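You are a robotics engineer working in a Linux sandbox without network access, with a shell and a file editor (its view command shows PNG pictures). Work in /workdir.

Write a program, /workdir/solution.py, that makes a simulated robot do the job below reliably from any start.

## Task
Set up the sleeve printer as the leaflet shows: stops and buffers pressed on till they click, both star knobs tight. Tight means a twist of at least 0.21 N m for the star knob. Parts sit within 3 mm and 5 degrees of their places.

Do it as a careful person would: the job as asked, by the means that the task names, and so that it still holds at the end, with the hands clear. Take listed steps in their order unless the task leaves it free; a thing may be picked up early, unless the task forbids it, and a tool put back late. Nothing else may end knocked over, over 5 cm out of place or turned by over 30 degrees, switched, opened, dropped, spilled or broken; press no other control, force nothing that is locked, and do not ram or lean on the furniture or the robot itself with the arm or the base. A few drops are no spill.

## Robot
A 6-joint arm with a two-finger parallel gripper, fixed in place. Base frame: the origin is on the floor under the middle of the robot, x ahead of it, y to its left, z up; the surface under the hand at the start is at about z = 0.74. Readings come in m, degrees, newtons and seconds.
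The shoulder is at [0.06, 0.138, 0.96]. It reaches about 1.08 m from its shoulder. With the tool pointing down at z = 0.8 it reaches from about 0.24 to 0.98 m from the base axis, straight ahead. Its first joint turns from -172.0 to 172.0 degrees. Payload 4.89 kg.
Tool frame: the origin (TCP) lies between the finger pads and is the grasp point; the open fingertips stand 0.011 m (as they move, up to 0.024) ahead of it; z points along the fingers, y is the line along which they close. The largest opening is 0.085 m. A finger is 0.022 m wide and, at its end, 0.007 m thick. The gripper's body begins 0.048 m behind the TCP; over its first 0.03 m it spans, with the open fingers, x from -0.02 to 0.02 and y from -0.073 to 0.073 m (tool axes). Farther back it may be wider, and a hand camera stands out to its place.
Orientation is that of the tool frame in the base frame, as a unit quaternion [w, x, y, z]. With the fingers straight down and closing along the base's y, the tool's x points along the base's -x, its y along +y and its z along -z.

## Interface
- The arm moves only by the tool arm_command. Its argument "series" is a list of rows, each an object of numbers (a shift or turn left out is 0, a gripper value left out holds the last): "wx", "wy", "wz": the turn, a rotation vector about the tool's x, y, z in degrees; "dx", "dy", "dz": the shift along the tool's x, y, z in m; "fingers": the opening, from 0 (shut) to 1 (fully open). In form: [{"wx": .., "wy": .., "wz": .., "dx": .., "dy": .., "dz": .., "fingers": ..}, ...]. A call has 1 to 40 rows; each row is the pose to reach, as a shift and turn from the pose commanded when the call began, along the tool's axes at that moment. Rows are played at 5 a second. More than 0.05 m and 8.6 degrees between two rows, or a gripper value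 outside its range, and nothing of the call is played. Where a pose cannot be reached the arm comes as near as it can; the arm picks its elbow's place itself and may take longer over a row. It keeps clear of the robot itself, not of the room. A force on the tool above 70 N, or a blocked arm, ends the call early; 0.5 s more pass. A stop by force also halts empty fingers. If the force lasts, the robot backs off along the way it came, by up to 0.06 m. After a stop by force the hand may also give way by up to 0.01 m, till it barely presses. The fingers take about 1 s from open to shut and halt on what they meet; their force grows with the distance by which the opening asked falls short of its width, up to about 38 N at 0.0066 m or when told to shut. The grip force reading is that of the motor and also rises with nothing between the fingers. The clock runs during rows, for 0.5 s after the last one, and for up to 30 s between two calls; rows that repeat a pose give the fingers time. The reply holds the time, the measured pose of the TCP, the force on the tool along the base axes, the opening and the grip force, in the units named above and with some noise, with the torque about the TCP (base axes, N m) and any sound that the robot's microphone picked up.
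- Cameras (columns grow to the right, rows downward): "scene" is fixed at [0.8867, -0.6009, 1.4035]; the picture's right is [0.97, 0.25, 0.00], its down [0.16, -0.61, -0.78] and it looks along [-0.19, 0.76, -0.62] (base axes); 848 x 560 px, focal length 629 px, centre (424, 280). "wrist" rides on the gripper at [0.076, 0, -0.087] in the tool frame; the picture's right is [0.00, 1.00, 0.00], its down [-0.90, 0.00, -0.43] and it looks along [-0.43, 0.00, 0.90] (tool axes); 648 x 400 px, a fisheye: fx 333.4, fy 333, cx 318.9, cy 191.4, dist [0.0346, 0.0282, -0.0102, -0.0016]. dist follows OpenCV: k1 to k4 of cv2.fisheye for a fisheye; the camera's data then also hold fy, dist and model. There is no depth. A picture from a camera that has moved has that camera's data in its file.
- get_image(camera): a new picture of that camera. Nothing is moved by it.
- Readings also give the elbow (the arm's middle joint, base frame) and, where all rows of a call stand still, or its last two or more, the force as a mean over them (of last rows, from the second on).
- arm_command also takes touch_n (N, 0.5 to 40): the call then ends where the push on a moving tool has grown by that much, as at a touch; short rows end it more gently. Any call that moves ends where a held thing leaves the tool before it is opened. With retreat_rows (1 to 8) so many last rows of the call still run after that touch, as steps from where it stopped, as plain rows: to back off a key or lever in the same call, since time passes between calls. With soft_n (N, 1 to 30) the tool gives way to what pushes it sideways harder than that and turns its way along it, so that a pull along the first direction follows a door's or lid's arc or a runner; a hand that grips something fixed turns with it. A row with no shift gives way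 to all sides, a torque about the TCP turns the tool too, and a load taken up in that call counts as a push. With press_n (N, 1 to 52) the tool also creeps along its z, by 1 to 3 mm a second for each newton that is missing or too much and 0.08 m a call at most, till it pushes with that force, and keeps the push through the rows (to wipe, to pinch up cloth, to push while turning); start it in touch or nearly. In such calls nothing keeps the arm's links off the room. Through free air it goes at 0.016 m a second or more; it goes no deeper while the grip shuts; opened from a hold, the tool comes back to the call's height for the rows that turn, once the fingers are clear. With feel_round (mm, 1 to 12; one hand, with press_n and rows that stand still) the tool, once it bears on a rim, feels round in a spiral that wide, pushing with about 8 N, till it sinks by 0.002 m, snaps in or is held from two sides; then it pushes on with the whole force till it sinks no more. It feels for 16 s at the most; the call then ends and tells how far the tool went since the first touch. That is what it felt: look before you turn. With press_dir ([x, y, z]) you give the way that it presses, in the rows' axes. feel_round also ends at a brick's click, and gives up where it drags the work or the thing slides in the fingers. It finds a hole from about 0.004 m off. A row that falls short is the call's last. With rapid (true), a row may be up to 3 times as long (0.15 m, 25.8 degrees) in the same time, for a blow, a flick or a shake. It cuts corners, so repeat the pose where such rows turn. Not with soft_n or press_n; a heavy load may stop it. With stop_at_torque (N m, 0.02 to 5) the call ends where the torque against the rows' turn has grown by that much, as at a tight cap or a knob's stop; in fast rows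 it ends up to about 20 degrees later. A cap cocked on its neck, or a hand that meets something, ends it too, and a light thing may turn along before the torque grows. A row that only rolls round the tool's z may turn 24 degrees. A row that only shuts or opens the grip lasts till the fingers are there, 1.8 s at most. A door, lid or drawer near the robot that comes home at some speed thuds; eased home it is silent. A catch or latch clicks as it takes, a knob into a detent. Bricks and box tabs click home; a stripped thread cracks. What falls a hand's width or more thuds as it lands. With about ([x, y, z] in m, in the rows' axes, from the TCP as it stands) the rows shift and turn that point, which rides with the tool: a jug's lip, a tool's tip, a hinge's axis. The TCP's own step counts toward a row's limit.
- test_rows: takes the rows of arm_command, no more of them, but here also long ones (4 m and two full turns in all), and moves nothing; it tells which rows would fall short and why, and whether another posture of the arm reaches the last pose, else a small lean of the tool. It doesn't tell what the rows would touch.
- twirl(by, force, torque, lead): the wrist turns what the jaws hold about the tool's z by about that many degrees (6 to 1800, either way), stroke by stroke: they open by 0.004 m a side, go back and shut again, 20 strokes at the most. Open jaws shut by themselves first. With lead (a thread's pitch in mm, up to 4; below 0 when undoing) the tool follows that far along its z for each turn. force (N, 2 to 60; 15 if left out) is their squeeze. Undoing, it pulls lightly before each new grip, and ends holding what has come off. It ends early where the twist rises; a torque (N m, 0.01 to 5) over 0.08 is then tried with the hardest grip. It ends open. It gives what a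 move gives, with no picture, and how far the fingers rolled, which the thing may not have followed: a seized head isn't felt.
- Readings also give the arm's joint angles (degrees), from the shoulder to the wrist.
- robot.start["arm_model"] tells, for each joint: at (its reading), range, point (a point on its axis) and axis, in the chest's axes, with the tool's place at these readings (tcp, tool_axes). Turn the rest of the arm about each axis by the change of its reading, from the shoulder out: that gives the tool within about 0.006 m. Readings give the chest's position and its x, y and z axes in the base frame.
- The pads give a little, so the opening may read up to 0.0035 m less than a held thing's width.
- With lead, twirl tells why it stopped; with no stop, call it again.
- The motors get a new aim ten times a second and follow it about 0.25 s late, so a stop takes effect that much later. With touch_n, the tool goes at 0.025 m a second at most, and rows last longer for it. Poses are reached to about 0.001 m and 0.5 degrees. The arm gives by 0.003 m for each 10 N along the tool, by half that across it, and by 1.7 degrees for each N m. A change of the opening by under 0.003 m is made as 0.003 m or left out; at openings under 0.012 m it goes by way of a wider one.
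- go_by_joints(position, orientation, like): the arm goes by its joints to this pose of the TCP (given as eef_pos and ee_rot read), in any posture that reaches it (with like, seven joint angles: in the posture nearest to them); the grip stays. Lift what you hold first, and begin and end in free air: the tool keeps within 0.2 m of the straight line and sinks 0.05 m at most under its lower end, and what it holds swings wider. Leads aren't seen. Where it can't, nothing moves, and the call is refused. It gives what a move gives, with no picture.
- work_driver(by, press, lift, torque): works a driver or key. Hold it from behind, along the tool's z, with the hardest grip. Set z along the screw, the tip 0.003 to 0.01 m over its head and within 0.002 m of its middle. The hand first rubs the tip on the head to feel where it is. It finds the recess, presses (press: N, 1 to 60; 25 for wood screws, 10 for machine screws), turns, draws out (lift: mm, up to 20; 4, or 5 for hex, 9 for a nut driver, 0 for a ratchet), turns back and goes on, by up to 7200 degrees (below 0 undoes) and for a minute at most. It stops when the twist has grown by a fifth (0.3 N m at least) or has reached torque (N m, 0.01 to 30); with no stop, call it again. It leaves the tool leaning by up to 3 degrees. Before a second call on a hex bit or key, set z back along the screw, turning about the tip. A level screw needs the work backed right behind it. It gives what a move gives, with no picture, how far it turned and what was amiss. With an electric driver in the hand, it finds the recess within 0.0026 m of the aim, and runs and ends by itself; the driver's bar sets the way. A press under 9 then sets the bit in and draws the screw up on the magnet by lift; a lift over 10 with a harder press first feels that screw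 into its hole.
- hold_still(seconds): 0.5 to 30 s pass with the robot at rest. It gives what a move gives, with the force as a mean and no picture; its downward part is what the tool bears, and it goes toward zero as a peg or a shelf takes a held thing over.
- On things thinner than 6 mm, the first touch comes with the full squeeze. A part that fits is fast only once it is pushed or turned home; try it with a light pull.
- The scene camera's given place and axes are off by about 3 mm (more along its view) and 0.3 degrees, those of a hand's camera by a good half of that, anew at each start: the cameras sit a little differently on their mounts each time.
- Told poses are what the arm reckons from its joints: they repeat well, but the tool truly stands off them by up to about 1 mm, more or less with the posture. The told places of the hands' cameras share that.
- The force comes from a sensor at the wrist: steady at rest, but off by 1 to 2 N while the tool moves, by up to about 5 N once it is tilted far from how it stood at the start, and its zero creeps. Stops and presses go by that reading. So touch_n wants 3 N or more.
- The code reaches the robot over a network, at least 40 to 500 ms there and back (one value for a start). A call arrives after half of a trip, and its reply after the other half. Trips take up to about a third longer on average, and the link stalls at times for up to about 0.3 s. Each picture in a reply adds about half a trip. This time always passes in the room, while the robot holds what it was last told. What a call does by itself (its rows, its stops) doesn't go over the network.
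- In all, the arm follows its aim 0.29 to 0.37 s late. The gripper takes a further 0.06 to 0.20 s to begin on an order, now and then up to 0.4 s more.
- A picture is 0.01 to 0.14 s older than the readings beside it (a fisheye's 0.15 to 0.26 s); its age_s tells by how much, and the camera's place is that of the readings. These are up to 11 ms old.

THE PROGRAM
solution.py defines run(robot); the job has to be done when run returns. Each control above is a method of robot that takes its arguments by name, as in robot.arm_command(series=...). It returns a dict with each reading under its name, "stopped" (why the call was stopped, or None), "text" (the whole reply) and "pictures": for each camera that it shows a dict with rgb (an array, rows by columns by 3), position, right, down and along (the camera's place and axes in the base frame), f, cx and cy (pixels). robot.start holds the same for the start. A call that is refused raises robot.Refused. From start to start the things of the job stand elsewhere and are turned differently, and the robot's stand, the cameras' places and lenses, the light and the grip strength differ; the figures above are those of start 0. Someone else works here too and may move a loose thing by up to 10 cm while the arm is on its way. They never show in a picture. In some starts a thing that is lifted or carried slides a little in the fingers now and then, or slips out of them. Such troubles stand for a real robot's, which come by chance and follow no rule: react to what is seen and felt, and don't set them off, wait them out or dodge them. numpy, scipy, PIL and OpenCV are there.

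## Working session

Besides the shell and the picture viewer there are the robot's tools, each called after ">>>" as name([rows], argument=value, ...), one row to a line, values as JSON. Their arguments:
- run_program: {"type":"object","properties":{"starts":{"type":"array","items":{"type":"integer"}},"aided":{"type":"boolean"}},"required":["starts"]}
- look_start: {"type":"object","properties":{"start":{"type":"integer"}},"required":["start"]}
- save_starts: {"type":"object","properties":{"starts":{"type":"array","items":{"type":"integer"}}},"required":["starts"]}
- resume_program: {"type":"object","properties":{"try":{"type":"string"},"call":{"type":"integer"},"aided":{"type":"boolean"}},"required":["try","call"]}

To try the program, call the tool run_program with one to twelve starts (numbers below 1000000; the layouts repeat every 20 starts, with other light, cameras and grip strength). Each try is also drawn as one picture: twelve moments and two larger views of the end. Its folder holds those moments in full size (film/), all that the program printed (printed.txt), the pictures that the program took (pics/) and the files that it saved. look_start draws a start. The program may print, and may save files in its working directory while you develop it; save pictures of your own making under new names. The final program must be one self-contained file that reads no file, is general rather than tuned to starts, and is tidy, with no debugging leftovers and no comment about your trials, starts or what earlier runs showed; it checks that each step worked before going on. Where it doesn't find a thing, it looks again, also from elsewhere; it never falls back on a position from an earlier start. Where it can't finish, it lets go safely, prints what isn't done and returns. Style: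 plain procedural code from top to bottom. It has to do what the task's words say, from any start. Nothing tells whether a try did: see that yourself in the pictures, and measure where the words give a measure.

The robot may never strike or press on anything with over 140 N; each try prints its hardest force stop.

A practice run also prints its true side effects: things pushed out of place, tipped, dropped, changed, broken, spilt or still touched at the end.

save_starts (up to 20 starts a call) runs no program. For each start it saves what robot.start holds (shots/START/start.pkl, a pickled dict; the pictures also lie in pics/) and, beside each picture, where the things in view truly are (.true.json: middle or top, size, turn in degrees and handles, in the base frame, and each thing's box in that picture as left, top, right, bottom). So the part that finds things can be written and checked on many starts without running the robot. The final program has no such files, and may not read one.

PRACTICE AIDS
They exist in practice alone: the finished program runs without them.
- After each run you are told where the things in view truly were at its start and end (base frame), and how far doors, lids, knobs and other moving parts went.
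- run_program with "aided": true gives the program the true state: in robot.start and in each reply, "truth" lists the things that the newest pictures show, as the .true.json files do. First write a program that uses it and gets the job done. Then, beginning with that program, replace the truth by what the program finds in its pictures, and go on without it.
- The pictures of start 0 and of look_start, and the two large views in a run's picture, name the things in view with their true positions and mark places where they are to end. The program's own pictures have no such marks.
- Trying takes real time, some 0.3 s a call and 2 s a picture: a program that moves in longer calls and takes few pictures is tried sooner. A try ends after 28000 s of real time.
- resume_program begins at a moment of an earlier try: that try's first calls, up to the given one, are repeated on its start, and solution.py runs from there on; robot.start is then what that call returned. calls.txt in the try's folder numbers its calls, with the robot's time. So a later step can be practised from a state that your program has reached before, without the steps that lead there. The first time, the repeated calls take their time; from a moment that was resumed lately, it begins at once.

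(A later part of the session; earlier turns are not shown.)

```bash
cd /workdir && cat src/40_search.py src/50_motion.py
```

```text
# ---------------------------------------------------------------- finding things

# Large parts are easily taken to lie shifted along their edges, or turned by these angles.
LOOK_ALIKES = {"bed": (0,), "pack": (0,), "screen": (0, 180), "board": (0, 90, 180, 270)}


def pits(brightness):
    """From 0 to 1: how much darker each place is than all of a small ring around it."""
    ring = cv2.circle(np.zeros((9, 9), np.uint8), (4, 4), 4, 1)
    return np.clip(2.5 * (cv2.erode(brightness, ring) - brightness), 0, 1)


def blurred(image, width):
    return cv2.GaussianBlur(image, (0, 0), width)


def ground_grid(spacing, kinds):
    """Points all over the table, on top of the things of these kinds and across their slots."""
    grid = np.moveaxis(np.mgrid[-150:1250:spacing, -600:1000:spacing, :1][..., 0], 0, -1)
    heights = ground_under(grid, [thing for thing in state["things"] if thing["kind"] in kinds], 10)
    grid[..., 2] = cv2.morphologyEx(heights, cv2.MORPH_CLOSE, np.ones((5, 5)))
    return grid


def peaks_in(grid, strength, apart, least):
    """The points of the grid at which the strength has a peak, the highest first."""
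    size = 2 * int(apart / 2) + 1
    peaks = (strength == cv2.dilate(strength, np.ones((size, size)))) & (strength > least)
    return grid[peaks][np.argsort(-strength[peaks])]


def cue_spots(kind, pictures):
    """Places on the table, the likeliest first, at which the pictures agree on a kind's cue."""
    colour, width, height = SHAPES[kind]["cue"]
    spacing = float(np.clip(width / 5, 2.5, 8))
    grid = ground_grid(spacing, () if kind in FURNITURE else ("base", "board", "bed", "screen", "pack"))
    grid += UP * height
    votes, views = np.zeros((2, *grid.shape[:2]), np.float32)
    for picture in pictures:
        spots = pixels(picture, grid)
        sharp = norm(grid - camera_of(picture)[:3, 3], axis=-1) < (650 if kind != "leaflet" else 1800)
        weight = sampled(open_view(picture), spots) * sharp
        tones = sampled(tones_of(picture), spots)
        shown = pits(tones[..., 2]) if colour == "hole" else likeness(tones, np.float32(COLOURS[colour]))
        votes += weight * shown
        views += weight
    agreed = votes / (views + 0.5) * (norm((grid - SHOULDER)[..., :2], axis=-1) > 250)
    cells = width / spacing
    spots = peaks_in(grid, blurred(agreed, 0.3 * cells) - blurred(agreed, 0.9 * cells), cells, 0.07)
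    taken = [thing for thing in state["things"] if kind not in FURNITURE or thing["kind"] in FURNITURE]
    return [spot for spot in spots if distance_to(solids_of(taken), spot[None])[0] > 1]


def odd_spots(pictures):
    """Places round the work at which something unlisted stands: there the pictures disagree on the ground."""
    grid = ground_grid(2.5, ("board",))
    covers = [thing for thing in state["things"] if thing["kind"] != "board"]
    views, sums, squares = np.zeros((3, *grid.shape[:2]), np.float32)
    for picture in pictures:
        spots = pixels(picture, grid)
        weight = np.float32(sampled(open_view(picture, covers), spots) > 0.99)
        weight *= norm(grid - camera_of(picture)[:3, 3], axis=-1) < 650
        tone = sampled(tones_of(picture), spots)[..., 2]
        detail = weight * (blurred(tone, 1) - blurred(tone * weight, 8) / (blurred(weight, 8) + 1e-6))
        views, sums, squares = views + weight, sums + detail, squares + detail ** 2
    scatter = np.sqrt(np.maximum(squares - sums ** 2 / np.maximum(views, 1), 0) / (views + 1))
    spots = peaks_in(grid, blurred(scatter, 3) - 2 * blurred(scatter, 14), 13, 0.02)
    work = solids_of(things_of("base") + things_of("board"))
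    return [spot for spot in spots
            if norm((spot - SHOULDER)[:2]) > 350 and distance_to(work, spot[None], 250)[0] < 250]


def best_views(pictures, spot, count):
    """The nearest pictures in which nothing tall hides the spot."""
    tall = [thing for thing in state["things"] if thing["kind"] in ("leaflet", "squeegee")]
    clear = [picture for picture in pictures if in_frame(picture, pixels(picture, spot[None]), 12)[0]
             and not hidden(picture, spot[None], tall)[0]]
    return sorted(clear, key=lambda picture: norm(camera_of(picture)[:3, 3] - spot))[:count]


def prepared(pictures, covers=()):
    return [(picture, tones_of(picture), open_view(picture, covers)) for picture in pictures]


def evidence(edges, frames, views, reach):
    """For each pose: how many of the edges show a contrast, and the right colour, within so
    many pixels, less those that don't; how much of its outline has the colour; and out of how much."""
    limits = TONES[edges[:, 13].astype(int)]
    score, coloured, outlined = np.zeros((3, len(frames)))
    for picture, tones, mask in views:
        points, step, shown, outline = outline_in(picture, edges, frames)
        inner, outer = (pixels(picture, points + step * reach * side) for side in (-1, 1))
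        weight = shown * sampled(mask, inner)
        inner, outer = sampled(tones, inner), sampled(tones, outer)
        contrast = np.minimum(np.abs(inner - outer) @ np.float32([3, 3, 3.5]), 1)
        outline = outline & (edges[:, 13] > 0)
        inner, outer = likeness(inner, limits) * outline, likeness(outer, limits) * outline
        score += (weight * (contrast - 0.55 + 0.8 * (inner - outer))).sum(axis=1)
        coloured += (weight * inner).sum(axis=1)
        outlined += (weight * outline).sum(axis=1)
    return np.array([score, coloured, outlined])


def home_in(kind, frames, views, spread, tips=True):
    """The pose that best suits the views: the best of the guesses are varied, ever less widely."""
    model, chance = SHAPES[kind], state["chance"]
    length, _, height = model["size"]
    sway = kind not in FURNITURE
    frames, count = frames @ pose(UP * height / 2), max(len(frames), 250)
    for size in np.geomspace(spread, 0.4, int(np.log(spread / 0.4) / np.log(1.6)) + 2):
        frames = frames[np.arange(count) % len(frames)]
        noise = chance.normal(size=(count, 6)) * size * (np.arange(count) >= 20)[:, None]
        lift = min(1, 3 / size)
        tip = lift * (size < 8) * sway * tips
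        turns = pose(turn=noise[:, 3:] * [tip, tip, 1] * 115 / length)
        frames[:, :3, :3] = turns[:, :3, :3] @ frames[:, :3, :3]
        frames[:, :3, 3] += noise[:, :3] * [1, 1, lift * (sway or 0.2)]
        edges = model["edges"][chance.permutation(len(model["edges"]))[:90 if size > 1.5 else 160]]
        score = evidence(edges, frames @ pose(-UP * height / 2), views, max(1.3, size))[0]
        frames, count = frames[np.argsort(-score)[:20]], 250
    return frames[0] @ pose(-UP * height / 2)


def lying_askew(kind, spot, views):
    """The pose that best suits the views among those in which a fallen thing leans on others."""
    model, chance = SHAPES[kind], state["chance"]
    length, width, height = model["size"]
    body = surface_of(model["solids"], 20) - UP * height / 2
    limits = np.diag([45 if is_large(kind) else 180, 4000 / length, 180])
    roll, pitch, yaw = chance.uniform(-1, 1, (3, 4000, 1)) * limits[:, None]
    frames = pose(spot, yaw) @ pose(turn=pitch) @ pose(turn=roll)
    for size in np.geomspace(length / 10, 3, 7):
        noise = chance.normal(size=(len(frames), 6)) * size
        turns = pose(turn=noise[:, 3:] * 60 / [max(width, height), length, length])
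        frames = pose(noise[:, :3]) @ frames @ turns
        points = placed(frames, body)
        frames[:, 2, 3] += (ground_under(points, state["things"], 3) - points[..., 2]).max(axis=1)
        edges = model["edges"][chance.permutation(len(model["edges"]))[:90]]
        score = evidence(edges, frames @ pose(-UP * height / 2), views, size * 0.7)[0]
        frames = frames[np.argsort(-score)[np.arange(1000) % 40]]
    return home_in(kind, frames[:20] @ pose(-UP * height / 2), views, 3)


def judged(thing, views):
    """The thing fitted to the views, with the evidence for it from its edges that are in sight."""
    freedom = (3, 3, 1, 0, 0, 2) if thing["kind"] in FURNITURE else (3, 3, 3, 6, 6, 6)
    thing = fit(thing, [view[0] for view in views], freedom)
    edges, found = SHAPES[thing["kind"]]["edges"], np.zeros(3)
    for view in views:
        in_sight = ~hidden(view[0], placed(thing["pose"], edges[:, :3]), state["things"])
        if in_sight.any():
            found += evidence(edges[in_sight], thing["pose"][None], [view], 1.8)[:, 0]
    return {**thing, "score": found[0], "colour": found[1] / max(found[2], 1)}


def right_way_round(thing, views):
    """The squeegee's handle looks the same end for end. Its blade decides, and in doubt it is upright."""
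    if thing["kind"] != "squeegee":
        return thing
    twin = judged({**thing, "pose": thing["pose"] @ pose(UP * 99.8, (180, 0, 0))}, views)
    return max(thing, twin, key=lambda one: one["score"] + 20 * one["pose"][2, 2])


def gap_below(thing):
    """How far the thing is from the table or the nearest other thing; below 0 if it cuts in."""
    points = placed(thing["pose"], surface_of(SHAPES[thing["kind"]]["solids"], 6))
    return min(distance_to(solids_of(others_than(thing)), points).min(), points[:, 2].min() - state["table"])


def identify(kind, spot, pictures):
    """The thing of this kind that would best explain a cue at the spot, or None."""
    model, chance = SHAPES[kind], state["chance"]
    length, _, height = model["size"]
    covers = [thing for thing in state["things"] if kind == "board"]
    views = prepared(best_views(pictures, spot, 6 if kind in FURNITURE else 4), covers)
    if len(views) < (1 if kind == "leaflet" else 2):
        return None
    count, spread = 1500 if length > 100 else 300, model["cue"][1] / 5
    guesses, around = [], spot + np.c_[circle(5), np.zeros(24)]
    for rest in model["rests"]:
        cues = np.array(model["cues_at"])[chance.integers(len(model["cues_at"]), size=count)]
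        cues = np.column_stack([cues, np.full(count, height / 2 if rest else model["cue"][2])])
        yaw, spin = UP * chance.uniform(0, 360, (2, count, 1))
        spin = spin if model["alike"] < 180 else (spin > 270) * 90 * (rest == 90)
        frames = pose(spot, yaw) @ pose(turn=(rest, 0, 0)) @ pose(turn=spin) @ pose(-cues)
        if rest and kind not in FURNITURE:
            lowest = placed(frames, surface_of(model["solids"], 8))[..., 2].min(axis=1)
            frames[:, 2, 3] += ground_under(around, state["things"], 10).max() - lowest
        frame = home_in(kind, frames, views, spread, tips=rest != 90)
        guesses.append(judged({"kind": kind, "pose": frame}, views))
    if length > 50 and kind not in FURNITURE and not any(credible(guess, 1.5) for guess in guesses):
        guesses += [judged({"kind": kind, "pose": lying_askew(kind, spot, views)}, views) for _ in range(2)]
    best = max(guesses, key=lambda guess: guess["score"])
    for turn in LOOK_ALIKES.get(kind, ()):
        shifts = chance.uniform(-1, 1, (800, 3)) * ((40, 40, 0) if kind == "board" else (110, 0, 0))
        frame = home_in(kind, best["pose"] @ pose(shifts, UP * turn), views, 2.5)
        guesses.append(judged({"kind": kind, "pose": frame}, views))
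    return right_way_round(max(guesses, key=lambda guess: guess["score"]), views)


def support(thing):
    return thing["share"] + thing["score"] / max(thing["count"], 30)


def credible(thing, least=1.25):
    """Whether the pictures bear a thing out, and it neither floats nor cuts into another."""
    if is_large(thing["kind"]):
        least = min(least, 1.1)
    told_by_shape = thing["share"] > 0.75 and thing["kind"] not in PLUGS
    if support(thing) < least or not (told_by_shape or thing["colour"] > least / 5):
        return False
    return thing["kind"] in FURNITURE or -6 < gap_below(thing) < 12


def things_of(kind):
    return [thing for thing in state["things"] if thing["kind"] == kind]


def missing(kind):
    return len(things_of(kind)) < NUMBERS[kind]


def find(kind, pictures):
    """Adds things of a kind to the list until it is full. Gives those passed over, the likeliest first."""
    doubtful = []
    for spot in cue_spots(kind, pictures)[:20] if missing(kind) else []:
        thing = identify(kind, spot, pictures) if missing(kind) else None
        if thing and distance_to(solids_of(things_of(kind)), middle_of(thing)[None])[0] > 0:
            (state["things"] if credible(thing) else doubtful).append(thing)
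    return sorted(doubtful, key=lambda thing: (gap_below(thing) < -8, -support(thing)))


# ---------------------------------------------------------------- the arm

FULL_OPENING = 85.3


def note(reply):
    """Keeps the readings of a reply."""
    w, x, y, z = reply["ee_rot"]
    turn = Rotation.from_quat([x, y, z, w]).as_rotvec(degrees=True)
    state["tool"] = pose(np.array(reply["eef_pos"]) * 1000, turn)
    state["opening"] = reply["width"] * 1000
    state["clicks"] += "snap" in reply["text"]
    return reply


def told_camera(raw):
    return frame_of(np.array(raw["position"]) * 1000, raw["right"], raw["along"])


def picture_from(raw, camera="wrist"):
    picture = {"smooth": cv2.GaussianBlur(raw["rgb"].astype(np.float32), (0, 0), 0.6), "lens": raw,
               "tool": state["tool"], "opening": state["opening"]}
    if camera == "scene":
        picture.update({"fixed at": told_camera(raw), "grey": grey_in([picture])})
    return picture


def take_picture(camera="wrist"):
    return picture_from(state["robot"].get_image(camera=camera)["pictures"][camera], camera)


def wrist_joints(place, along):
    """Where the wrist's three joints are when the tool is at a place and points along a direction."""
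    last = place - 242 * along
    reach = (last - SHOULDER)[:2]
    across = heading(np.degrees(np.arctan2(reach[1], reach[0]) + np.arccos(min(1.0, 133.4 / norm(reach)))))
    middle = last - 100 * unit(np.cross(along, across))
    return np.array([middle - 133.4 * across, middle, last])


def wrist_axis(place, along):
    _, middle, last = wrist_joints(place, along)
    return unit(last - middle)


def roll_of(tool):
    ahead = wrist_axis(tool[:3, 3], tool[:3, 2])
    return np.degrees(np.arctan2(ahead @ tool[:3, 1], -ahead @ tool[:3, 0]))


def in_reach(tool):
    """Whether the arm gets there unstretched, and without leaning back into its own stand."""
    x, y, z = wrist_joints(tool[:3, 3], tool[:3, 2])[0] - SHOULDER
    stretch = norm([x, y, z])
    if not (185 < stretch < 808 and abs(roll_of(tool)) < 165):
        return False
    upper_arm = np.arcsin(z / stretch) + np.arccos((425 ** 2 + stretch ** 2 - 392 ** 2) / (2 * 425 * stretch))
    return np.degrees(upper_arm) < np.interp(np.degrees(np.arctan2(y, x)), (10, 35, 60), (118, 102, 95))


def way_between(start, end, step):
    """Poses from one to the other: eased at both ends, clear of the stand, never past the wrist's stop."""
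    rolls = roll_of(start), roll_of(end)
    swing = angle_between(start[:3, 2], end[:3, 2]) + abs(rolls[1] - rolls[0])
    swing += angle_between(*(wrist_axis(tool[:3, 3], tool[:3, 2]) for tool in (start, end)))
    count = int(np.ceil(1.3 * max(norm(end[:3, 3] - start[:3, 3]) / step, swing / (step / 6), 0.5)))
    nearest = min(480, *(norm((tool[:3, 3] - SHOULDER)[:2]) for tool in (start, end)))
    way = []
    for share in np.arange(1, count + 1) / count:
        share -= 0.3 * np.sin(2 * np.pi * share) / (2 * np.pi)
        between = start + (end - start) * share
        outward, along = (between[:3, 3] - SHOULDER) * [1, 1, 0], unit(between[:3, 2])
        place = between[:3, 3] + unit(outward) * max(0, nearest - norm(outward))
        roll = rolls[0] + (rolls[1] - rolls[0]) * share
        way.append(frame_of(place, -wrist_axis(place, along), along) @ pose(turn=UP * roll))
    return way


def row_of(change, opening=None):
    values = np.r_[change[:3, 3] / 1000, turn_of(change)]
    row = dict(zip(("dx", "dy", "dz", "wx", "wy", "wz"), values.tolist()))
    if opening is not None:
        row["fingers"] = float(np.clip(opening / FULL_OPENING, 0, 1))
    return row


def command(changes, opening=None, **options):
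    """Plays changes of the tool's pose, given along the tool's own axes."""
    return note(state["robot"].arm_command(series=[row_of(change, opening) for change in changes], **options))


def follow(way, opening=None):
    """Goes through the poses and comes to rest. Tells whether nothing stopped the arm."""
    steps = []
    for before, after in zip([state["tool"]] + way, way):
        change = inv(before) @ after
        count = int(max(norm(change[:3, 3]) / 43, norm(turn_of(change)) / 7)) + 1
        shares = np.arange(1, count + 1)[:, None] / count
        steps += list(before @ pose(change[:3, 3] * shares, turn_of(change) * shares))
    while steps:
        part, steps = steps[:18], steps[18:]
        part += [] if steps else part[-1:] * 2
        stopped = command([inv(state["tool"]) @ tool for tool in part], opening)["stopped"]
        off = inv(state["tool"]) @ part[-1]
        if stopped or norm(off[:3, 3]) > 6 or norm(turn_of(off)) > 1.5:
            return False
    return True


def shift_by(shift, step=15.0, opening=None, **options):
    """Moves straight, along the base's axes, and keeps the tool's direction as it is."""
    count = int(np.clip(np.ceil(norm(shift) / step), 1, 38))
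    along = np.asarray(shift) @ state["tool"][:3, :3]
    return command([pose(along * min(i / count, 1)) for i in range(1, count + 3)], opening, **options)


def set_opening(opening):
    return command([pose()] * 3, opening)


def settle_at(tool, point=(0, 0, 0), tolerance=0.3, turn_tolerance=0.6):
    """Brings a point of the tool close to where it is at the given pose, sideways and in turn.

    The arm leaves out corrections that are finer than its smallest step, so each one is made
    by way of a short detour, until the reading is good."""
    for attempt in range(14):
        turn = turn_of(tool @ inv(state["tool"]))
        shift = placed(tool, point) - placed(state["tool"], point)
        askew = abs(turn[2]) > turn_tolerance or norm(turn[:2]) > 0.5
        slack = 1 + attempt / 10
        if norm(shift) > 30 or norm(turn) > 6:
            return False
        if not askew and norm(shift[:2]) < tolerance * slack and abs(shift[2]) < 1.5:
            return True
        turn = turn * (np.abs(turn) > [0.3, 0.3, turn_tolerance])
        shift, turn = (v - np.clip(v, -limit, limit) / 2 for v, limit in ((shift, 0.5), (turn, 0.25)))
        side = heading(137.5 * attempt) * (2.2 + 0.37 * (attempt % 4))
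        swing = UP * (abs(turn[2]) > 0) * (1.1 + 0.17 * (attempt % 5)) * (-1) ** attempt
        now = state["tool"]
        detour, goal = (inv(now) @ moved(now, shift + side * far, turn + swing * far, placed(now, point))
                        for far in (1, 0))
        if command([detour, goal, goal, goal])["stopped"]:
            return False
    return norm(shift) < 2
```

```bash
cd /workdir && cat src/55_room.py src/60_looking.py
```

```text
# ---------------------------------------------------------------- keeping clear

@functools.lru_cache
def hand_points(opening):
    """Points on the hand, and the room that each needs: least at the fingertips."""
    solids = hand_solids(opening)
    points = np.concatenate([surface_of([solid], 6 if solid[1].min() < 8 else 15) for solid in solids])
    points = points[distance_to(solids, points) > -1]
    return points, 1 + 0.05 * (finger_reach(opening) - points[:, 2])


def load_points():
    """Points on the part that is held, in the tool's frame."""
    load = state["load"]
    if load is None:
        return np.zeros((0, 3))
    return placed(load["in hand"], surface_of(SHAPES[load["kind"]]["solids"], 25))


def slack_at(tools, opening, solids):
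    """For each pose of the tool: how much more room than they need the points of hand and wrist have."""
    points, needs = hand_points(round(opening))
    points = placed(tools, points)
    joints = np.array([wrist_joints(tool[:3, 3], tool[:3, 2]) for tool in tools])
    return np.hstack([np.minimum(distance_to(solids, points), points[..., 2] - state["table"]) - needs,
                      distance_to(solids, joints, 110) - 80])


def skyline(points):
    """For each point, the height of the tallest thing but the leaflet within 40 mm of its plumb line."""
    peaks = surface_of(solids_of(thing for thing in state["things"] if thing["kind"] != "leaflet"), 12)
    cells, wanted = (tuple((some[..., :2] / 5 + 350).astype(int).T) for some in (peaks, points))
    heights = np.full((700, 700), state["table"] + 40, np.float32)
    np.maximum.at(heights, cells, peaks[:, 2])
    return cv2.dilate(heights, cv2.getStructuringElement(cv2.MORPH_ELLIPSE, (17, 17)))[wanted].T


def body_points():
    """Points on the hand and its load, in the tool's frame."""
    return np.vstack([hand_points(round(state["opening"]) if state["load"] else 0)[0], load_points()])


def raised(tools):
    """The poses of a way, lifted until the hand and its load pass over everything but the leaflet,
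    and drawn in as far as the arm needs for that. Where all things are known, a load is carried
    no higher than it has to be, so that it could not fall far."""
    points = placed(np.array(tools), body_points())
    low = state["load"] and len(state["things"]) + 1 == sum(NUMBERS.values())
    lifts = ((skyline(points) + 20 if low else state["table"] + 118) - points[..., 2]).max(axis=1)
    way = []
    for tool, lift in zip(tools, maximum_filter1d(lifts, 3 if low else 1)):
        tool = moved(tool, UP * max(0, lift))
        stretch = wrist_joints(tool[:3, 3], tool[:3, 2])[0] - SHOULDER
        way.append(moved(tool, -unit(stretch * [1, 1, 0]) * max(0, norm(stretch) - 804) * 1.1))
    return np.array(way)


def way_across(start, end):
    """The way between two raised poses, with a detour if the leaflet stands in it."""
    leaflets, step = things_of("leaflet"), 30 if state["load"] else 40
    away = sum((unit(leaflet["pose"][:3, 2] * [1, 1, 0]) for leaflet in leaflets), np.zeros(3))
    ways = []
    for pull, rise in ((0, 0), (60, 0), (120, 0), (60, 80), (180, 0), (120, 100), (0, 190)):
        stations = [start, end]
        if pull or rise:
            stations[1:1] = [moved(tool, away * pull + UP * rise) for tool in stations]
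        way = raised([tool for leg in zip(stations, stations[1:]) for tool in way_between(*leg, step)])
        room = slack_at(way, FULL_OPENING, solids_of(leaflets)).min(axis=1)
        room = np.minimum(room, distance_to(solids_of(leaflets), placed(way, body_points())).min(axis=1))
        ways.append((room.min() - 100 * (not all(in_reach(tool) for tool in way[:-1])), list(way)))
        if ways[-1][0] >= min(10, room[-1] - 1):
            return ways[-1][1]
    return max(ways, key=lambda way: way[0])[1]


def rise():
    lift = (raised([state["tool"]])[0] - state["tool"])[:3, 3]
    return lift[2] < 3 or not shift_by(lift, 20)["stopped"]


def travel(goal, opening=None):
    """Goes up, across and, feeling its way, down to a pose. Tells whether the tool got there."""
    if not (rise() and follow(way_across(state["tool"], raised([goal])[0]), opening)):
        return False
    down = goal[:3, 3] - state["tool"][:3, 3]
    if down[2] < -3 and shift_by(down, 8, touch_n=7)["stopped"]:
        return False
    return norm(goal[:3, 3] - state["tool"][:3, 3]) < 6


# ---------------------------------------------------------------- looking

def view_of(target, azimuth, distance, lean=0.0):
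    """The tool's pose from which the wrist camera sees the target in the middle of its picture.
    The camera stands toward the azimuth from the target; a lean brings it lower."""
    tool = frame_of((0, 0, 0), heading(azimuth), -UP) @ pose(turn=(0, -lean, 0))
    return moved(tool, target - placed(tool @ state["mount"], UP * distance))


def pictures_from(tools):
    """Takes a picture from each of the poses that the arm can reach with room to spare."""
    solids = solids_of(state["things"])
    usable = [tool for tool in filter(in_reach, tools)
              if slack_at(tool[None], FULL_OPENING, solids).min() > 5]
    return [take_picture() for tool in usable if travel(tool, FULL_OPENING)]


def look_around(spot, distance, count, things=()):
    """Pictures of a spot from directions well apart, in which these things don't hide it."""
    choices = list(itertools.product(range(0, 360, 20), (0, 15, -15, 30, -35, -55)))
    tools = np.array([view_of(spot, azimuth, distance, lean) for azimuth, lean in choices])
    rolls = np.array([roll_of(tool) for tool in tools])
    costs = np.abs(choices)[:, 1] / 15 + np.abs(rolls) / 150
    costs += 100 * (slack_at(tools, FULL_OPENING, solids_of(state["things"])).min(axis=1) <= 5)
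    for i, tool in enumerate(tools):
        costs[i] += 100 * (not in_reach(tool))
        costs[i] += 10 * hidden({"tool": tool, "opening": FULL_OPENING}, spot[None], things)[0]
    sights = unit((tools @ state["mount"])[:, :3, 3] - spot)
    chosen = []
    for _ in range(count):
        chosen.append(costs.argmin())
        costs += 10 * np.maximum(0, 1 - norm(sights - sights[chosen[-1]], axis=1) / 0.75)
    order = np.sign(rolls[chosen].mean() - roll_of(state["tool"])) or 1
    return pictures_from(tools[sorted(set(chosen), key=lambda i: order * rolls[i])])


def calibrate(base, pictures):
    """Fits the wrist camera's mount and the base's pose together to the five coloured discs."""
    found = []
    for picture in pictures:
        alone = fit(base, [picture], (5, 5, 5, 0, 0, 1), (8, 4, 2), DISCS)
        found.append(find_edges(picture, DISCS, alone["pose"], others_than(base) + [alone], 1.5))
    mount = state["mount"]

    def errors(change):
        state["mount"] = mount @ pose(change[:3], change[3:6])
        frame = moved(base["pose"], change[6:9], change[9:])
        return np.concatenate([misfit(picture, points, normals, frame)
                               for picture, (points, normals, _) in zip(pictures, found)] + [change * 0.02])

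    change = np.zeros(12)
    for scale in (4, 0.4):
        change = least_squares(errors, change, loss="cauchy", f_scale=scale).x
    base["pose"] = moved(base["pose"], change[6:9], change[9:])
    state["table"] = base["pose"][2, 3]
    return np.median(np.abs(errors(change)[:-12]))


def calibration_pictures(base):
    middle = placed(base["pose"], UP * DECK)
    inward = np.degrees(np.arctan2(*(SHOULDER - middle)[1::-1]))
    views = [(-135, 0), (-135, -35), (-45, 20), (-45, -30), (45, 20), (45, -30), (135, 0), (135, -35)]
    targets = placed(base["pose"], [(60 * (-1) ** (i % 3), 0, DECK) for i in range(len(views))])
    return pictures_from([view_of(target, inward + azimuth, 260, lean)
                          for target, (azimuth, lean) in zip(targets, views)])


def sweep(variant):
    """Pictures of the whole table from above; each variant takes them from other places."""
    side, out = heading(120 * variant)[:2] * (variant > 0)
    spots = [(azimuth, SHOULDER + heading(azimuth) * (720 - 1.5 * azimuth + 70 * out))
             for azimuth in np.arange(-22, 91, 14) + 5 * side]
    if state["tool"][1, 3] > 300:
        spots.reverse()
    return pictures_from([view_of(np.r_[spot[:2], state["table"]], azimuth - 90, 440, -20)
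                          for azimuth, spot in spots])


def find_leaflet():
    """Lists the leaflet where the scene camera has shown it best so far."""
    guesses, state["things"] = things_of("leaflet"), []
    pictures = [take_picture("scene")]
    guesses += [identify("leaflet", spot, pictures) for spot in cue_spots("leaflet", pictures)[:8]]
    in_view = [guess for guess in guesses if guess and guess["count"] > 65 and credible(guess)]
    state["things"] = sorted(in_view, key=lambda guess: guess["score"])[-1:]


def find_base():
    """Finds the leaflet and the base, and calibrates the wrist camera. Gives the pictures taken."""
    for variant in range(4):
        find_leaflet()
        pictures = sweep(variant)
        find_leaflet()
        if missing("leaflet") and variant < 2:
            continue
        state["grey"] = grey_in(pictures)
        find("base", pictures)
        for base in things_of("base"):
            close = calibration_pictures(base)
            calibrate(base, close)
            if calibrate(base, close + pictures) < 0.6:
                state["base"] = base
                return pictures + close
            state["things"] = others_than(base)
    raise Unfinished("the printer's base was not found")


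def survey(pictures=None):
    """Lists anew all the parts that lie loose, and looks closer where one is missing."""
    state.update(surveys=state["surveys"] + 1, stale=False)
    if pictures is None:
        pictures = sweep(state["surveys"]) + look_around(middle_of(state["base"]), 330, 2)
    state["things"] = [thing for thing in state["things"] if thing["kind"] in FURNITURE or "seat" in thing]
    for kind in ("screen", "bed", "pack", "squeegee", "board"):
        guesses = find(kind, pictures)
    for board in (things_of("board") + guesses)[:1]:
        pictures += look_around(middle_of(board), 330, 3, things_of("leaflet"))
    doubtful = {kind: find(kind, pictures) for kind in NUMBERS if kind != "leaflet"}
    known = solids_of(thing for thing in state["things"] if thing["kind"] != "leaflet")
    for kind, guesses in doubtful.items():
        for guess in guesses[:3]:
            near = distance_to(known, middle_of(guess)[None], 200)[0] < 200
            if near and missing(kind) and gap_below(guess) > -8:
                pictures += look_around(middle_of(guess), 300, 2, state["things"])
                again = find(kind, pictures)
                state["things"] += [thing for thing in again[:1] if missing(kind) and credible(thing, 1.1)]
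    lost = [kind for kind in NUMBERS if kind not in FURNITURE and missing(kind)]
    for spot in odd_spots(pictures)[:4] if lost else []:
        close = look_around(spot + UP * 12, 260, 3, state["things"]) if any(map(missing, lost)) else []
        for kind in filter(missing, lost):
            thing = identify(kind, spot + UP * SHAPES[kind]["cue"][2], close + pictures)
            state["things"] += [thing] if thing and credible(thing) else []


def levelled(part):
    """A small part set flat on its ground if it is nearly so; a round one is spun so that its y is level."""
    frame, model = part["pose"], SHAPES[part["kind"]]
    underside = placed(frame, surface_of(model["solids"][:1], 8) * [0.9, 0.9, 0])
    grounds = ground_under(underside, others_than(part))
    grounded = np.ptp(grounds) < 1 and abs(frame[2, 3] - grounds[0]) < 2
    if model["size"][0] < 50 and tilt_of(frame) < 5 and grounded:
        return frame_of(middle_of(part) - UP * model["size"][2] / 2, np.cross(frame[:3, 1], UP), UP)
    if model["alike"] < 60 and 1 < tilt_of(frame) < 179:
        return frame_of(frame[:3, 3], UP, frame[:3, 2])
    return frame


def refitted(part, views, afresh=False):
    """The part fitted to the views; afresh, it is also tried in its other ways of lying."""
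    kind, things = part["kind"], state["things"]
    state["things"] = others_than(part)
    guesses = [judged({"kind": kind, "pose": home_in(kind, part["pose"][None], views, 3)}, views)]
    if afresh and not (credible(guesses[0]) and tilt_of(guesses[0]["pose"]) < 5):
        guesses += filter(None, [identify(kind, middle_of(part), [view[0] for view in views])])
    best = right_way_round(max(guesses, key=lambda guess: guess["score"]), views)
    best["credible"] = credible(best, 0.9) and norm(middle_of(best) - middle_of(part)) < 25
    best["pose"] = levelled(best)
    state["things"] = things
    return best


def hole_end_down(plug, pictures):
    """The plug's pose, turned end for end if its hole shows at the other end."""
    frame, middle = plug["pose"], middle_of(plug)
    if 45 < tilt_of(frame) < 135:
        azimuth = np.degrees(np.arctan2(frame[1, 2], frame[0, 2]))
        pictures = pictures + pictures_from([view_of(middle, azimuth + turn, 220, 22) for turn in (0, 180)])
    ends = [frame, moved(frame, turn=frame[:3, 1] * 180, about=middle)]
    signs = [0.0, 0.0]
    for (i, end), picture in itertools.product(enumerate(ends), pictures):
        facing = -end[:3, 2] @ unit(camera_of(picture)[:3, 3] - middle)
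        rings = [placed(end, np.c_[circle(radius), np.zeros(24)]) for radius in (1.5, 5.5)]
        if facing > 0.35 and not hidden(picture, rings[1][::3] - end[:3, 2], others_than(plug)).any():
            colours = sampled(picture["smooth"], pixels(picture, np.array(rings)))
            tones = np.log(colours.sum(-1) + grey_of(picture).mean() / 6)
            hole, face = np.abs(tones - np.median(tones[1])).mean(axis=1)
            signs[i] += facing ** 2 * (hole - 1.5 * face - 0.02)
    return ends[int(signs[1] > signs[0] + 0.01)]


def measure(part, least=0.9):
    """Fits a part to new pictures from close by. Tells whether it still is where it was.
    The parts around it are refitted too, and the list is marked stale if one of them has gone."""
    size = SHAPES[part["kind"]]["size"]
    views = prepared(look_around(middle_of(part), 220 + size[0] / 4, 3, others_than(part)))
    seen = refitted(part, views, afresh=size[0] < 50) if len(views) > 1 else {"credible": False}
    if not seen["credible"] or support(seen) < least:
        return False
    keeps_end = part["kind"] not in PLUGS or seen["pose"][:3, 2] @ part["pose"][:3, 2] > 0
    part["pose"] = seen["pose"] @ (pose() if keeps_end else pose(UP * size[2], (0, 180, 0)))
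    if part["kind"] in PLUGS:
        part["pose"] = hole_end_down(part, [view[0] for view in views])
    for other in others_than(part):
        middle = middle_of(other)[None]
        near = [(picture, tones, mask) for picture, tones, mask in views
                if norm(camera_of(picture)[:3, 3] - middle) < 320
                and sampled(mask, pixels(picture, middle)[None]) > 0.9
                and not hidden(picture, middle, others_than(other))[0]]
        if len(near) > 1 and other["kind"] not in FURNITURE and "seat" not in other:
            seen = refitted(other, near)
            if seen["credible"] and support(seen) > 1.2:
                other["pose"] = seen["pose"]
            elif support(seen) < 0.8 and seen["count"] > 30:
                state["stale"] = True
    return True
```

```bash
cd /workdir && cat src/70_grips.py src/80_handling.py
```

```text
# ---------------------------------------------------------------- choosing a grip

def end_faces(height, half, depth, penalty):
    """A part's top and bottom as faces to grip while it lies on its side, with the hand either way round."""
    frame = pose((0, depth / 2, height / 2), (90, 0, 0))
    return [(frame @ pose(turn=UP * turn), height, half, depth, penalty) for turn in (0, 180)]


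# For each kind, the pairs of faces to grip: a frame midway between their lower edges with y across
# them, the width between them, their half length and height, and a penalty. The bed and the
# screen are held off their middles, so that the camera sees one of their holes.
FACES = {
    "bed": [(pose((-48, 0, 0)), 56, 40, 18, 0)],
    "stop": [(pose(), 18, 0, 19, 0), *end_faces(19, 6, 14, 12)],
    "buffer": [(pose(), 18, 0, 20, 0), *end_faces(20, 6, 14, 12)],
    "screen": [(pose((35 * side, 62.5, 1), UP * 90 * (1 + side)), 25, 40, 21, 0) for side in (-1, 1)],
    "plate": [(pose(), 24, 22, 9, 0), (pose(turn=UP * 90), 44, 12, 9, 2)],
    "knob": [(pose(UP * 10), 30.6, 8.5, 14, 0), (pose(UP * 10, UP * 90), 34, 0, 14, 4),
             *end_faces(24, 6, 14, 12)],
    "pack": [(pose(), 44, 70, 20, 0)],
    "squeegee": [(pose(UP * 50), 17, 44, 28, 0), (pose(UP * 42, (180, 0, 0)), 17, 44, 20, 4),
                 *end_faces(78, 44, 6, 6)],
}


@functools.lru_cache
def grips_on(kind):
    """The ways to hold a kind of part, the best first: cost, the tool's pose in its frame, width."""
    grips = []
    leans = sorted({*range(-180, 180, 15), -22, -8, 8, 22})
    for frame, width, half, height, penalty in FACES[kind]:
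        face = np.array([(x, 0, z) for x in np.linspace(-half, half, 1 + int(half))
                         for z in np.arange(0.5, height)])
        offsets = (0, 3.5, -3.5, 7, -7) if half < 20 else np.linspace(-0.7, 0.7, 7) * half
        levels = [level for level in (-1, 1.5, 3, 4.5, 6.5, 8.5, 10.5, 12.5, 15, 18) if level < height - 2]
        for lean, offset, level in itertools.product(leans, offsets, levels):
            tips = pose((offset, 0, level), (0, 180 + lean, 0))
            across, _, ahead = placed(inv(tips), face).T
            covered = np.clip(-ahead / 2 - 0.25, 0, 1) * (np.abs(across) < 10.5) * (ahead > -37)
            held = covered.sum() / np.sum(np.abs(face[:, 0]) < 10.5)
            if held > 0.25:
                cost = penalty + 10 * max(0, 1 - held) + 3 * abs(offset) / (half + 10)
                grips.append((cost, frame @ tips @ pose(-UP * finger_reach(width)), width))
    return sorted(grips, key=lambda grip: grip[0])


def crowding(slack):
    """A cost for each row of slacks, which grows as they near zero and is huge below."""
    return np.exp(-np.maximum(slack, -3) / 1.5).sum(axis=1) / 20 + 1e3 * (slack.min(axis=1) < -0.5)


def wariness(tools):
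    """A cost for each pose of the tool, which is high near those at which a grip has failed."""
    costs = np.zeros(len(tools))
    for miss in state["misses"]:
        apart = norm(tools[:, :3, 3] - miss[:3, 3], axis=1) + 30 * norm(tools[:, :3, 2] - miss[:3, 2], axis=1)
        costs += 5 * np.exp(-(apart + 30 * norm(np.cross(tools[:, :3, 1], miss[:3, 1]), axis=1)) / 10)
    return costs


def best_of(frames, hold, width, part):
    """Of the poses of a part, the one at which a hold suits the arm and the surroundings best.
    Gives the cost, the pose and how wide the fingers are to open there."""
    best = np.inf, None, None
    tools = frames @ hold
    leans = np.degrees(np.arccos(np.clip(-tools[:, 2, 2], -1, 1)))
    usable = [i for i in np.flatnonzero((leans < 53) & (np.abs(tools[:, 2, 1]) < 0.7))
              if in_reach(tools[i]) and in_reach(moved(tools[i], UP * 40))]
    if not usable:
        return best
    tools, solids = tools[usable], solids_of(others_than(part))
    costs = leans[usable] / 8 + 15 * np.abs(tools[:, 2, 1]) + [abs(roll_of(tool)) / 150 for tool in tools]
    costs += crowding(slack_at(tools, width, solids)) + wariness(tools)
    for opening in (min(width + 12, FULL_OPENING), width + 6) if costs.min() < 1e3 else ():
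        points, needs = hand_points(round(opening))
        own = distance_to(SHAPES[part["kind"]]["solids"], placed(hold, points)) - needs
        total = costs + crowding(own[None]) + crowding(slack_at(tools, opening, solids))
        if total.min() < min(best[0], 1e3):
            best = total.min(), frames[usable[total.argmin()]], opening
    return best


def alike_poses(frame, kind):
    return frame @ pose(turn=UP * np.arange(0, 360, SHAPES[kind]["alike"])[:, None])


def standing_over(height, part):
    """The solids, but for the part's, that rise clearly above a height."""
    return [(frame, half, radius) for frame, half, radius in solids_of(others_than(part))
            if frame[2, 3] + np.abs(frame[2, :3]) @ half > height + 2]


def free_spots(part):
    """The roomiest level places on the base and the board."""
    size, spots, rooms = SHAPES[part["kind"]]["size"][0], [], []
    for ground in things_of("base") + things_of("board"):
        length, width, height = SHAPES[ground["kind"]]["size"]
        x, y = length / 2 - 40, width / 2 - 40
        grid = np.mgrid[-x:x:10, -y:y:10, height:height + 1]
        grid = placed(ground["pose"], grid.reshape(3, -1).T)
        spots += list(grid)
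        room = distance_to(standing_over(grid[:, 2].max(), part), grid + UP * 5, 55 + size / 2)
        rooms += list(room - size / 2 - norm(grid - middle_of(part), axis=1) / 40)
    chosen = []
    for i in np.argsort(rooms)[::-1]:
        if rooms[i] > 5 and len(chosen) < 4 and all(norm(spots[i] - spot) > 50 for spot in chosen):
            chosen.append(spots[i])
    return chosen


def upright_rests(part):
    """Poses at which a part can be put down: a small one on a free spot, a large one where it lay."""
    if SHAPES[part["kind"]]["size"][0] > 50:
        home = state["homes"].get(part["kind"])
        return [] if home is None else alike_poses(home, part["kind"])
    return np.array([pose(spot, UP * turn) for spot in free_spots(part) for turn in range(0, 360, 30)])


def lying_rests(part, tip, spins, width):
    """Poses on a free spot, tipped over by a rotation vector and spun about the part's axis, with
    room for a grip of this width that leans by 45 degrees and so can give the part a quarter turn."""
    size, solids, rests = SHAPES[part["kind"]]["size"], solids_of(others_than(part)), []
    level = abs(turned(pose(turn=tip), size)[2]) / 2
    for spot, turn in itertools.product(free_spots(part), range(0, 360, 30)):
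        middle = pose(spot + UP * level, UP * turn)
        tool = middle @ pose(turn=(0, 225, 0)) @ pose(-UP * (finger_reach(width) + 4), (0, 0, 180))
        if in_reach(tool) and slack_at(tool[None], width + 6, solids).min() > 0:
            rests += [middle @ pose(turn=tip) @ pose(-UP * size[2] / 2, UP * spin) for spin in spins]
    return np.array(rests)


def stages_of(part):
    """The sets of poses by way of which a part can get to its seat, the one nearest to it first."""
    yield upright_rests(part)
    if part["kind"] == "squeegee":
        yield lying_rests(part, (0, 90, 0), (0, 180), 17)
        yield lying_rests(part, (90, 0, 0), (0, 180), 78)
    elif part["kind"] == "plate":
        yield lying_rests(part, (45, 0, 0), (0, 180), 44)  # from there it falls flat
    elif part["kind"] in PLUGS + ("knob",):
        width = SHAPES[part["kind"]]["size"][0]
        yield lying_rests(part, (0, 90, 0), (0, 90, 180, 270), width)
        yield lying_rests(part, (0, 180, 0), (0,), width)


def plan_move(part, targets):
    """The best grip that takes a part from where it is to one of the target poses, or None."""
    sources = alike_poses(part["pose"], part["kind"])
    plan, limit = None, 45
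    for cost, hold, width in grips_on(part["kind"]) if len(targets) else []:
        if cost > limit - 2:
            break
        first, source, opening = best_of(sources, hold, width, part)
        if cost + first < limit:
            second, target, _ = best_of(targets, hold, width, part)
            if cost + first + second < limit:
                limit = cost + first + second
                plan = {"source": source, "hold": hold, "width": width, "opening": opening, "target": target}
    return plan


def fingertips_at(point, along, lean=0.0):
    """The tool's pose with its shut fingertips at a point and its x toward a direction."""
    return frame_of(point, along, -UP) @ pose(turn=(0, lean, 0)) @ pose(-UP * finger_reach(0))


def plan_drag(part, whim=0.0):
    """The straight shift that gains a part most room and brings it within easy reach, the tool's pose
    for it, and whether the fingertips press on the part or push it from behind.
    With a whim, a short shift that gains nothing may be chosen too: it can shake a jammed part loose."""
    others, middle = others_than(part), middle_of(part)
    points = placed(part["pose"], surface_of(SHAPES[part["kind"]]["solids"], 6))
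    aside = norm((points - middle)[:, :2], axis=1)
    standing = standing_over(points[(2 * aside + points[:, 2]).argmin(), 2], part)
    floor = ground_under(middle[None], others)[0]
    top = points[(aside + 1e3 * (points[:, 2] < middle[2] + 3)).argmin()].copy()
    top[2] = points[norm((points - top)[:, :2], axis=1) < 10, 2].max()
    headings = [heading(turn_of(state["base"]["pose"])[2] + turn) for turn in range(0, 360, 15)]
    presses = [(fingertips_at(top + UP * (1 + lean / 5), along, lean), True)
               for lean in (0, 25) for along in headings[::2]]
    plan, most, level = None, 0, abs(part["pose"][2, 2]) > 0.9
    for along in headings:
        shifts = along * np.arange(0, 170, 5)[:, None]
        rooms = distance_to(standing, points + shifts[:, None], 35).min(axis=1)
        borne = (ground_under(points + shifts[:, None], others) > floor - 2).mean(axis=1)
        free = np.cumprod((rooms > min(rooms[0], 0) - 1.5) & (borne > borne[0] - 0.1))
        far = np.maximum(norm((middle + shifts - SHOULDER)[:, :2], axis=1), 850)
        gains = rooms - rooms[0] + (far[0] - far) / 2 - norm(shifts, axis=1) / 15
        gains = (gains + whim * state["chance"].uniform() * (norm(shifts, axis=1) > 32)) * free
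        behind = np.r_[middle[:2], floor + 4] + along * (((points - middle) @ along).min() - 16)
        across = np.cross(along, UP)
        pushes = [(fingertips_at(behind + across * side, across * way), False)
                  for side in (0, 5, -5, 10, -10) for way in (1, -1) if not is_large(part["kind"])]
        for tool, pressing in presses + pushes if gains.max() > max(3, most) else []:
            way = pose(shifts[:gains.argmax() + 1]) @ tool
            slack = slack_at(way, 0, solids_of(others)).min(axis=1)
            reached = gains[:len(way)] * np.cumprod((slack > -0.5) & [in_reach(step) for step in way])
            cost = angle_between(tool[:3, 2], -UP) / 5 + abs(roll_of(tool)) / 100 + max(0, 5 - slack[0]) / 2
            cost += wariness(way[:1])[0] + 4 * (pressing != level)
            merit = reached.max() / (1 + cost / 5)
            if reached.max() > 3 and merit > most:
                plan, most = (shifts[reached.argmax()], tool, pressing), merit
    return plan


# ---------------------------------------------------------------- handling parts

# For each kind: how far above its seat it is lined up, and how far above its seat it comes
# to rest before it is pressed or screwed home.
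ENTRIES = {"bed": (22, 0), "stop": (34, 1.5), "buffer": (34, 1.5), "screen": (56, 0), "plate": (35, 0),
           "knob": (26, 7.5), "pack": (19, 0), "squeegee": (31, 0)}


def up_along_pads(tool):
    return unit(UP - tool[:3, 1] * tool[2, 1])


def downward():
    return (-UP @ state["tool"][:3, :3]).tolist()


def reach_for(part, tool, opening):
    """Brings the open fingers round a part. Tells whether it was still there and nothing was in the way."""
    up = up_along_pads(tool)
    above = moved(tool, up * 40)
    if not (travel(above, opening) and settle_at(above, tolerance=0.6)):
        return False
    seen = fit(part, [take_picture()], (2, 2, 0, 0, 0, 2), (5, 3, 1.5))
    if seen["share"] < 0.4 or norm(middle_of(seen) - middle_of(part)) > 2.5:
        return False
    shift_by(-up * ((state["tool"] - tool)[:3, 3] @ up), 3, touch_n=5)
    return (state["tool"] - tool)[:3, 3] @ up < 2.5


def seen_in_hand(part, picture, frame, freedom, reaches=(4, 2, 1.5)):
    """Fits the held part; its freedom is given along the pads, across them and upward.
    Gives the share of its edges that fit and its place in the hand."""
    across, up = state["tool"][:3, 1], up_along_pads(state["tool"])
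    axes = np.column_stack([np.cross(across, up), across, up])
    seen = fit({**part, "pose": frame}, [picture], freedom, reaches, axes=axes, others=others_than(part))
    return seen["share"], inv(state["tool"]) @ seen["pose"]


def pick(part, plan):
    """Grips a part as planned. Tells whether it is held."""
    part["pose"], width = plan["source"], plan["width"]
    tool = plan["source"] @ plan["hold"]
    if not reach_for(part, tool, plan["opening"]):
        return False
    command([pose()] * 5, width - 3 if part["kind"] == "pack" else 0)
    if not width - 4.5 < state["opening"] < width + 2:
        set_opening(plan["opening"])
        return False
    # The pads centre the part and square it up; the rest stays as it was measured.
    off = inv(state["tool"]) @ tool
    part["pose"] = state["tool"] @ pose(off[:3, 3] * [1, 0, 1], turn_of(off) * [0, 1, 0]) @ inv(plan["hold"])
    part.update({"in hand": inv(state["tool"]) @ part["pose"], "width": width, "gripped at": state["opening"],
                 "first seen": seen_in_hand(part, take_picture(), part["pose"], (1, 0.5, 1, 0.3, 1, 0.3))})
    part["first in hand"] = part["in hand"]
    state.update(load=part, things=others_than(part))
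    return not shift_by(UP * 30, 5)["stopped"]


def holding():
    return state["load"] is not None and -2.2 < state["opening"] - state["load"]["gripped at"] < 3.5


def follow_slide(part):
    """Looks whether the held part has sunk or swung between the pads, and notes where it now is."""
    picture, up = take_picture(), up_along_pads(state["tool"])
    former, first = part["first seen"]
    fits = []
    for drop in range(0, 13, 3):
        start = moved(state["tool"] @ first, -up * drop)
        share, now = seen_in_hand(part, picture, start, (0, 0.5, 3, 0, 0, 0))
        fits.append((share - drop / 100, share, now))
        if is_large(part["kind"]):
            share, now = seen_in_hand(part, picture, start, (1, 0.5, 3, 0, 3, 0), (10, 5, 3, 1.5))
            fits.append((share - drop / 100 - 0.07, share, now))
    _, share, now = max(fits, key=lambda one: one[0])
    slide = now @ inv(first)
    slide[1, 3] = 0
    if share > 0.55 * former and turned(state["tool"], (now - first)[:3, 3]) @ up < 1:
        part["in hand"] = slide @ part["first in hand"]


def height_over(target):
    return (state["tool"] @ state["load"]["in hand"])[2, 3] - target[2, 3]


def line_up(part, target, height):
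    """Brings the held part to a height over the target. Tells whether it is there, truly held."""
    turn_tolerance = min(1.0, 25 / SHAPES[part["kind"]]["size"][0])
    for _ in range(3):
        aimed = part["in hand"]
        tool = moved(target, UP * height) @ inv(aimed)
        near = norm((tool - state["tool"])[:3, 3]) < 20 and norm(turn_of(tool @ inv(state["tool"]))) < 12
        there = follow([tool]) if near else travel(tool)
        if not (there and holding() and settle_at(tool, aimed[:3, 3], 0.25, turn_tolerance)):
            return False
        follow_slide(part)
        before, now = state["tool"] @ aimed, state["tool"] @ part["in hand"]
        if norm((now - before)[:2, 3]) < 0.4 and norm(turn_of(now @ inv(before))) < 0.5:
            return True
        if best_of(target[None], inv(part["in hand"]), part["width"], part)[1] is None:
            return False
    return False


def let_go(part, frame):
    """Opens the fingers as far as there is room, and lists the part at this pose."""
    opening = best_of(frame[None], inv(part["in hand"]), part["width"], part)[2]
    set_opening(opening or part["width"] + 6)
    part["pose"] = frame
    state.update(load=None, things=others_than(part) + [part])
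    shift_by(UP * 30, 6)


def insert(part, seat):
    """Lowers the held part onto its seat and lets go. Tells whether it went on."""
    entry, rest = ENTRIES[part["kind"]]
    if not line_up(part, seat, entry):
        return False
    shift_by(-UP * (height_over(seat) - rest + 3), 2, touch_n=5)
    if holding() and height_over(seat) > rest + 3.5:
        command([pose()] * 5, press_n=9, feel_round=3, press_dir=downward())
    if not holding() or height_over(seat) > rest + 5:
        return False
    let_go(part, moved(seat, UP * rest * (part["kind"] == "knob")))
    return True


def put_down(part, rest):
    """Sets the held part down at a resting pose and lets go."""
    tool = moved(rest, UP * (31 if part["kind"] == "squeegee" else 14)) @ inv(part["in hand"])
    if state["opening"] > 4 and travel(tool):
        settle_at(tool, part["in hand"][:3, 3], 0.5)
        shift_by(-UP * (height_over(rest) + 1.5), 2, touch_n=4)
    let_go(part, moved(rest, UP * holding() * max(0, height_over(rest) - 3)))


def put_aside(part, source):
    """Gets rid of a part that would not go on, so that it can be gripped anew."""
    rests = upright_rests(part)
    rest = best_of(rests, inv(part["in hand"]), part["width"], part)[1] if len(rests) else None
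    put_down(part, source if rest is None else rest)


def drag(part):
    """Slides a part that the fingers cannot get round to a roomier place."""
    shift, tool, pressing = plan_drag(part) or plan_drag(part, 10) or (None, None, None)
    if tool is None or not travel(moved(tool, UP * 10), 0):
        return
    state["misses"].append(tool)
    touched = shift_by(-UP * (16 if pressing else 10), 2, touch_n=4)["stopped"]
    if pressing:
        shift_by(shift, 4, press_n=16 if part["kind"] == "screen" else 6, press_dir=downward())
    elif not touched:
        shift_by(shift, 5, touch_n=8)
    part["pose"] = moved(part["pose"], (state["tool"] - tool)[:3, 3] * [1, 1, 0])
    shift_by(UP * 20, 5)


def move(part, seat):
    """Takes a part to its seat, or else to a place from which it can go there with the next grip."""
    kind = part["kind"]
    off_base = ground_under(middle_of(part)[None], things_of("base"))[0] == state["table"]
    if off_base and tilt_of(part["pose"]) < 15:
        state["homes"][kind] = part["pose"]
    direct = (tilt_of(part["pose"]) < 25 or kind == "squeegee") and plan_move(part, alike_poses(seat, kind))
    plan = direct or next(filter(None, (plan_move(part, rests) for rests in stages_of(part))), None)
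    if not plan:
        drag(part)
    elif not pick(part, plan):
        state["misses"].append(plan["source"] @ plan["hold"])
        if state["load"]:
            put_down(part, plan["source"])
    elif not direct:
        put_down(part, plan["target"])
        if tilt_of(plan["target"]) > 25:  # should this lead nowhere, another place is tried next
            state["misses"].append(plan["target"] @ plan["hold"])
    elif not insert(part, plan["target"]):
        state["misses"].append(plan["target"] @ plan["hold"])
        state["stale"] |= not holding()
        put_aside(part, plan["source"])


def press_home(plug, seat):
    """Presses on a plug with the shut fingertips until it clicks. Tells whether it did."""
    hold = pose(UP * (SHAPES[plug["kind"]]["size"][2] + finger_reach(0) + 3), (0, 180, 0))
    tools = alike_poses(seat, plug["kind"]) @ hold
    costs = crowding(slack_at(tools, 0, solids_of(others_than(plug))))
    costs += [abs(roll_of(tool)) / 50 for tool in tools]
    above = moved(tools[costs.argmin()], UP * 6)
    if travel(above, 0) and settle_at(above, tolerance=0.6, turn_tolerance=2):
        shift_by(-UP * 11, 2, touch_n=5)
        for force in (20, 35, 52, 52):
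            if state["clicks"] == 0:
                command([pose()] * 15, press_n=force)
        shift_by(UP * 15, 5)
    return state["clicks"] > 0


def tighten(knob, seat):
    """Screws a knob down on its stud. Tells whether the twist rose to well over what is asked."""
    hold = pose(UP * (11.5 + finger_reach(30.6)), (0, 180, 0))
    upright = frame_of(np.r_[seat[:2, 3], knob["pose"][2, 3]], knob["pose"][:3, 0], UP)
    _, frame, opening = best_of(alike_poses(upright, "knob"), hold, 30.6, knob)
    if frame is None or not reach_for(knob, frame @ hold, opening):
        return False
    for _ in range(5):
        reply = note(state["robot"].twirl(by=1800, lead=1.25, torque=0.36))
        if reply["stopped"]:
            break
    shift_by(UP * 30, 6)
    knob["pose"] = frame_of(seat[:3, 3], state["tool"][:3, 0], UP)
    return "twist" in str(reply["stopped"])
```

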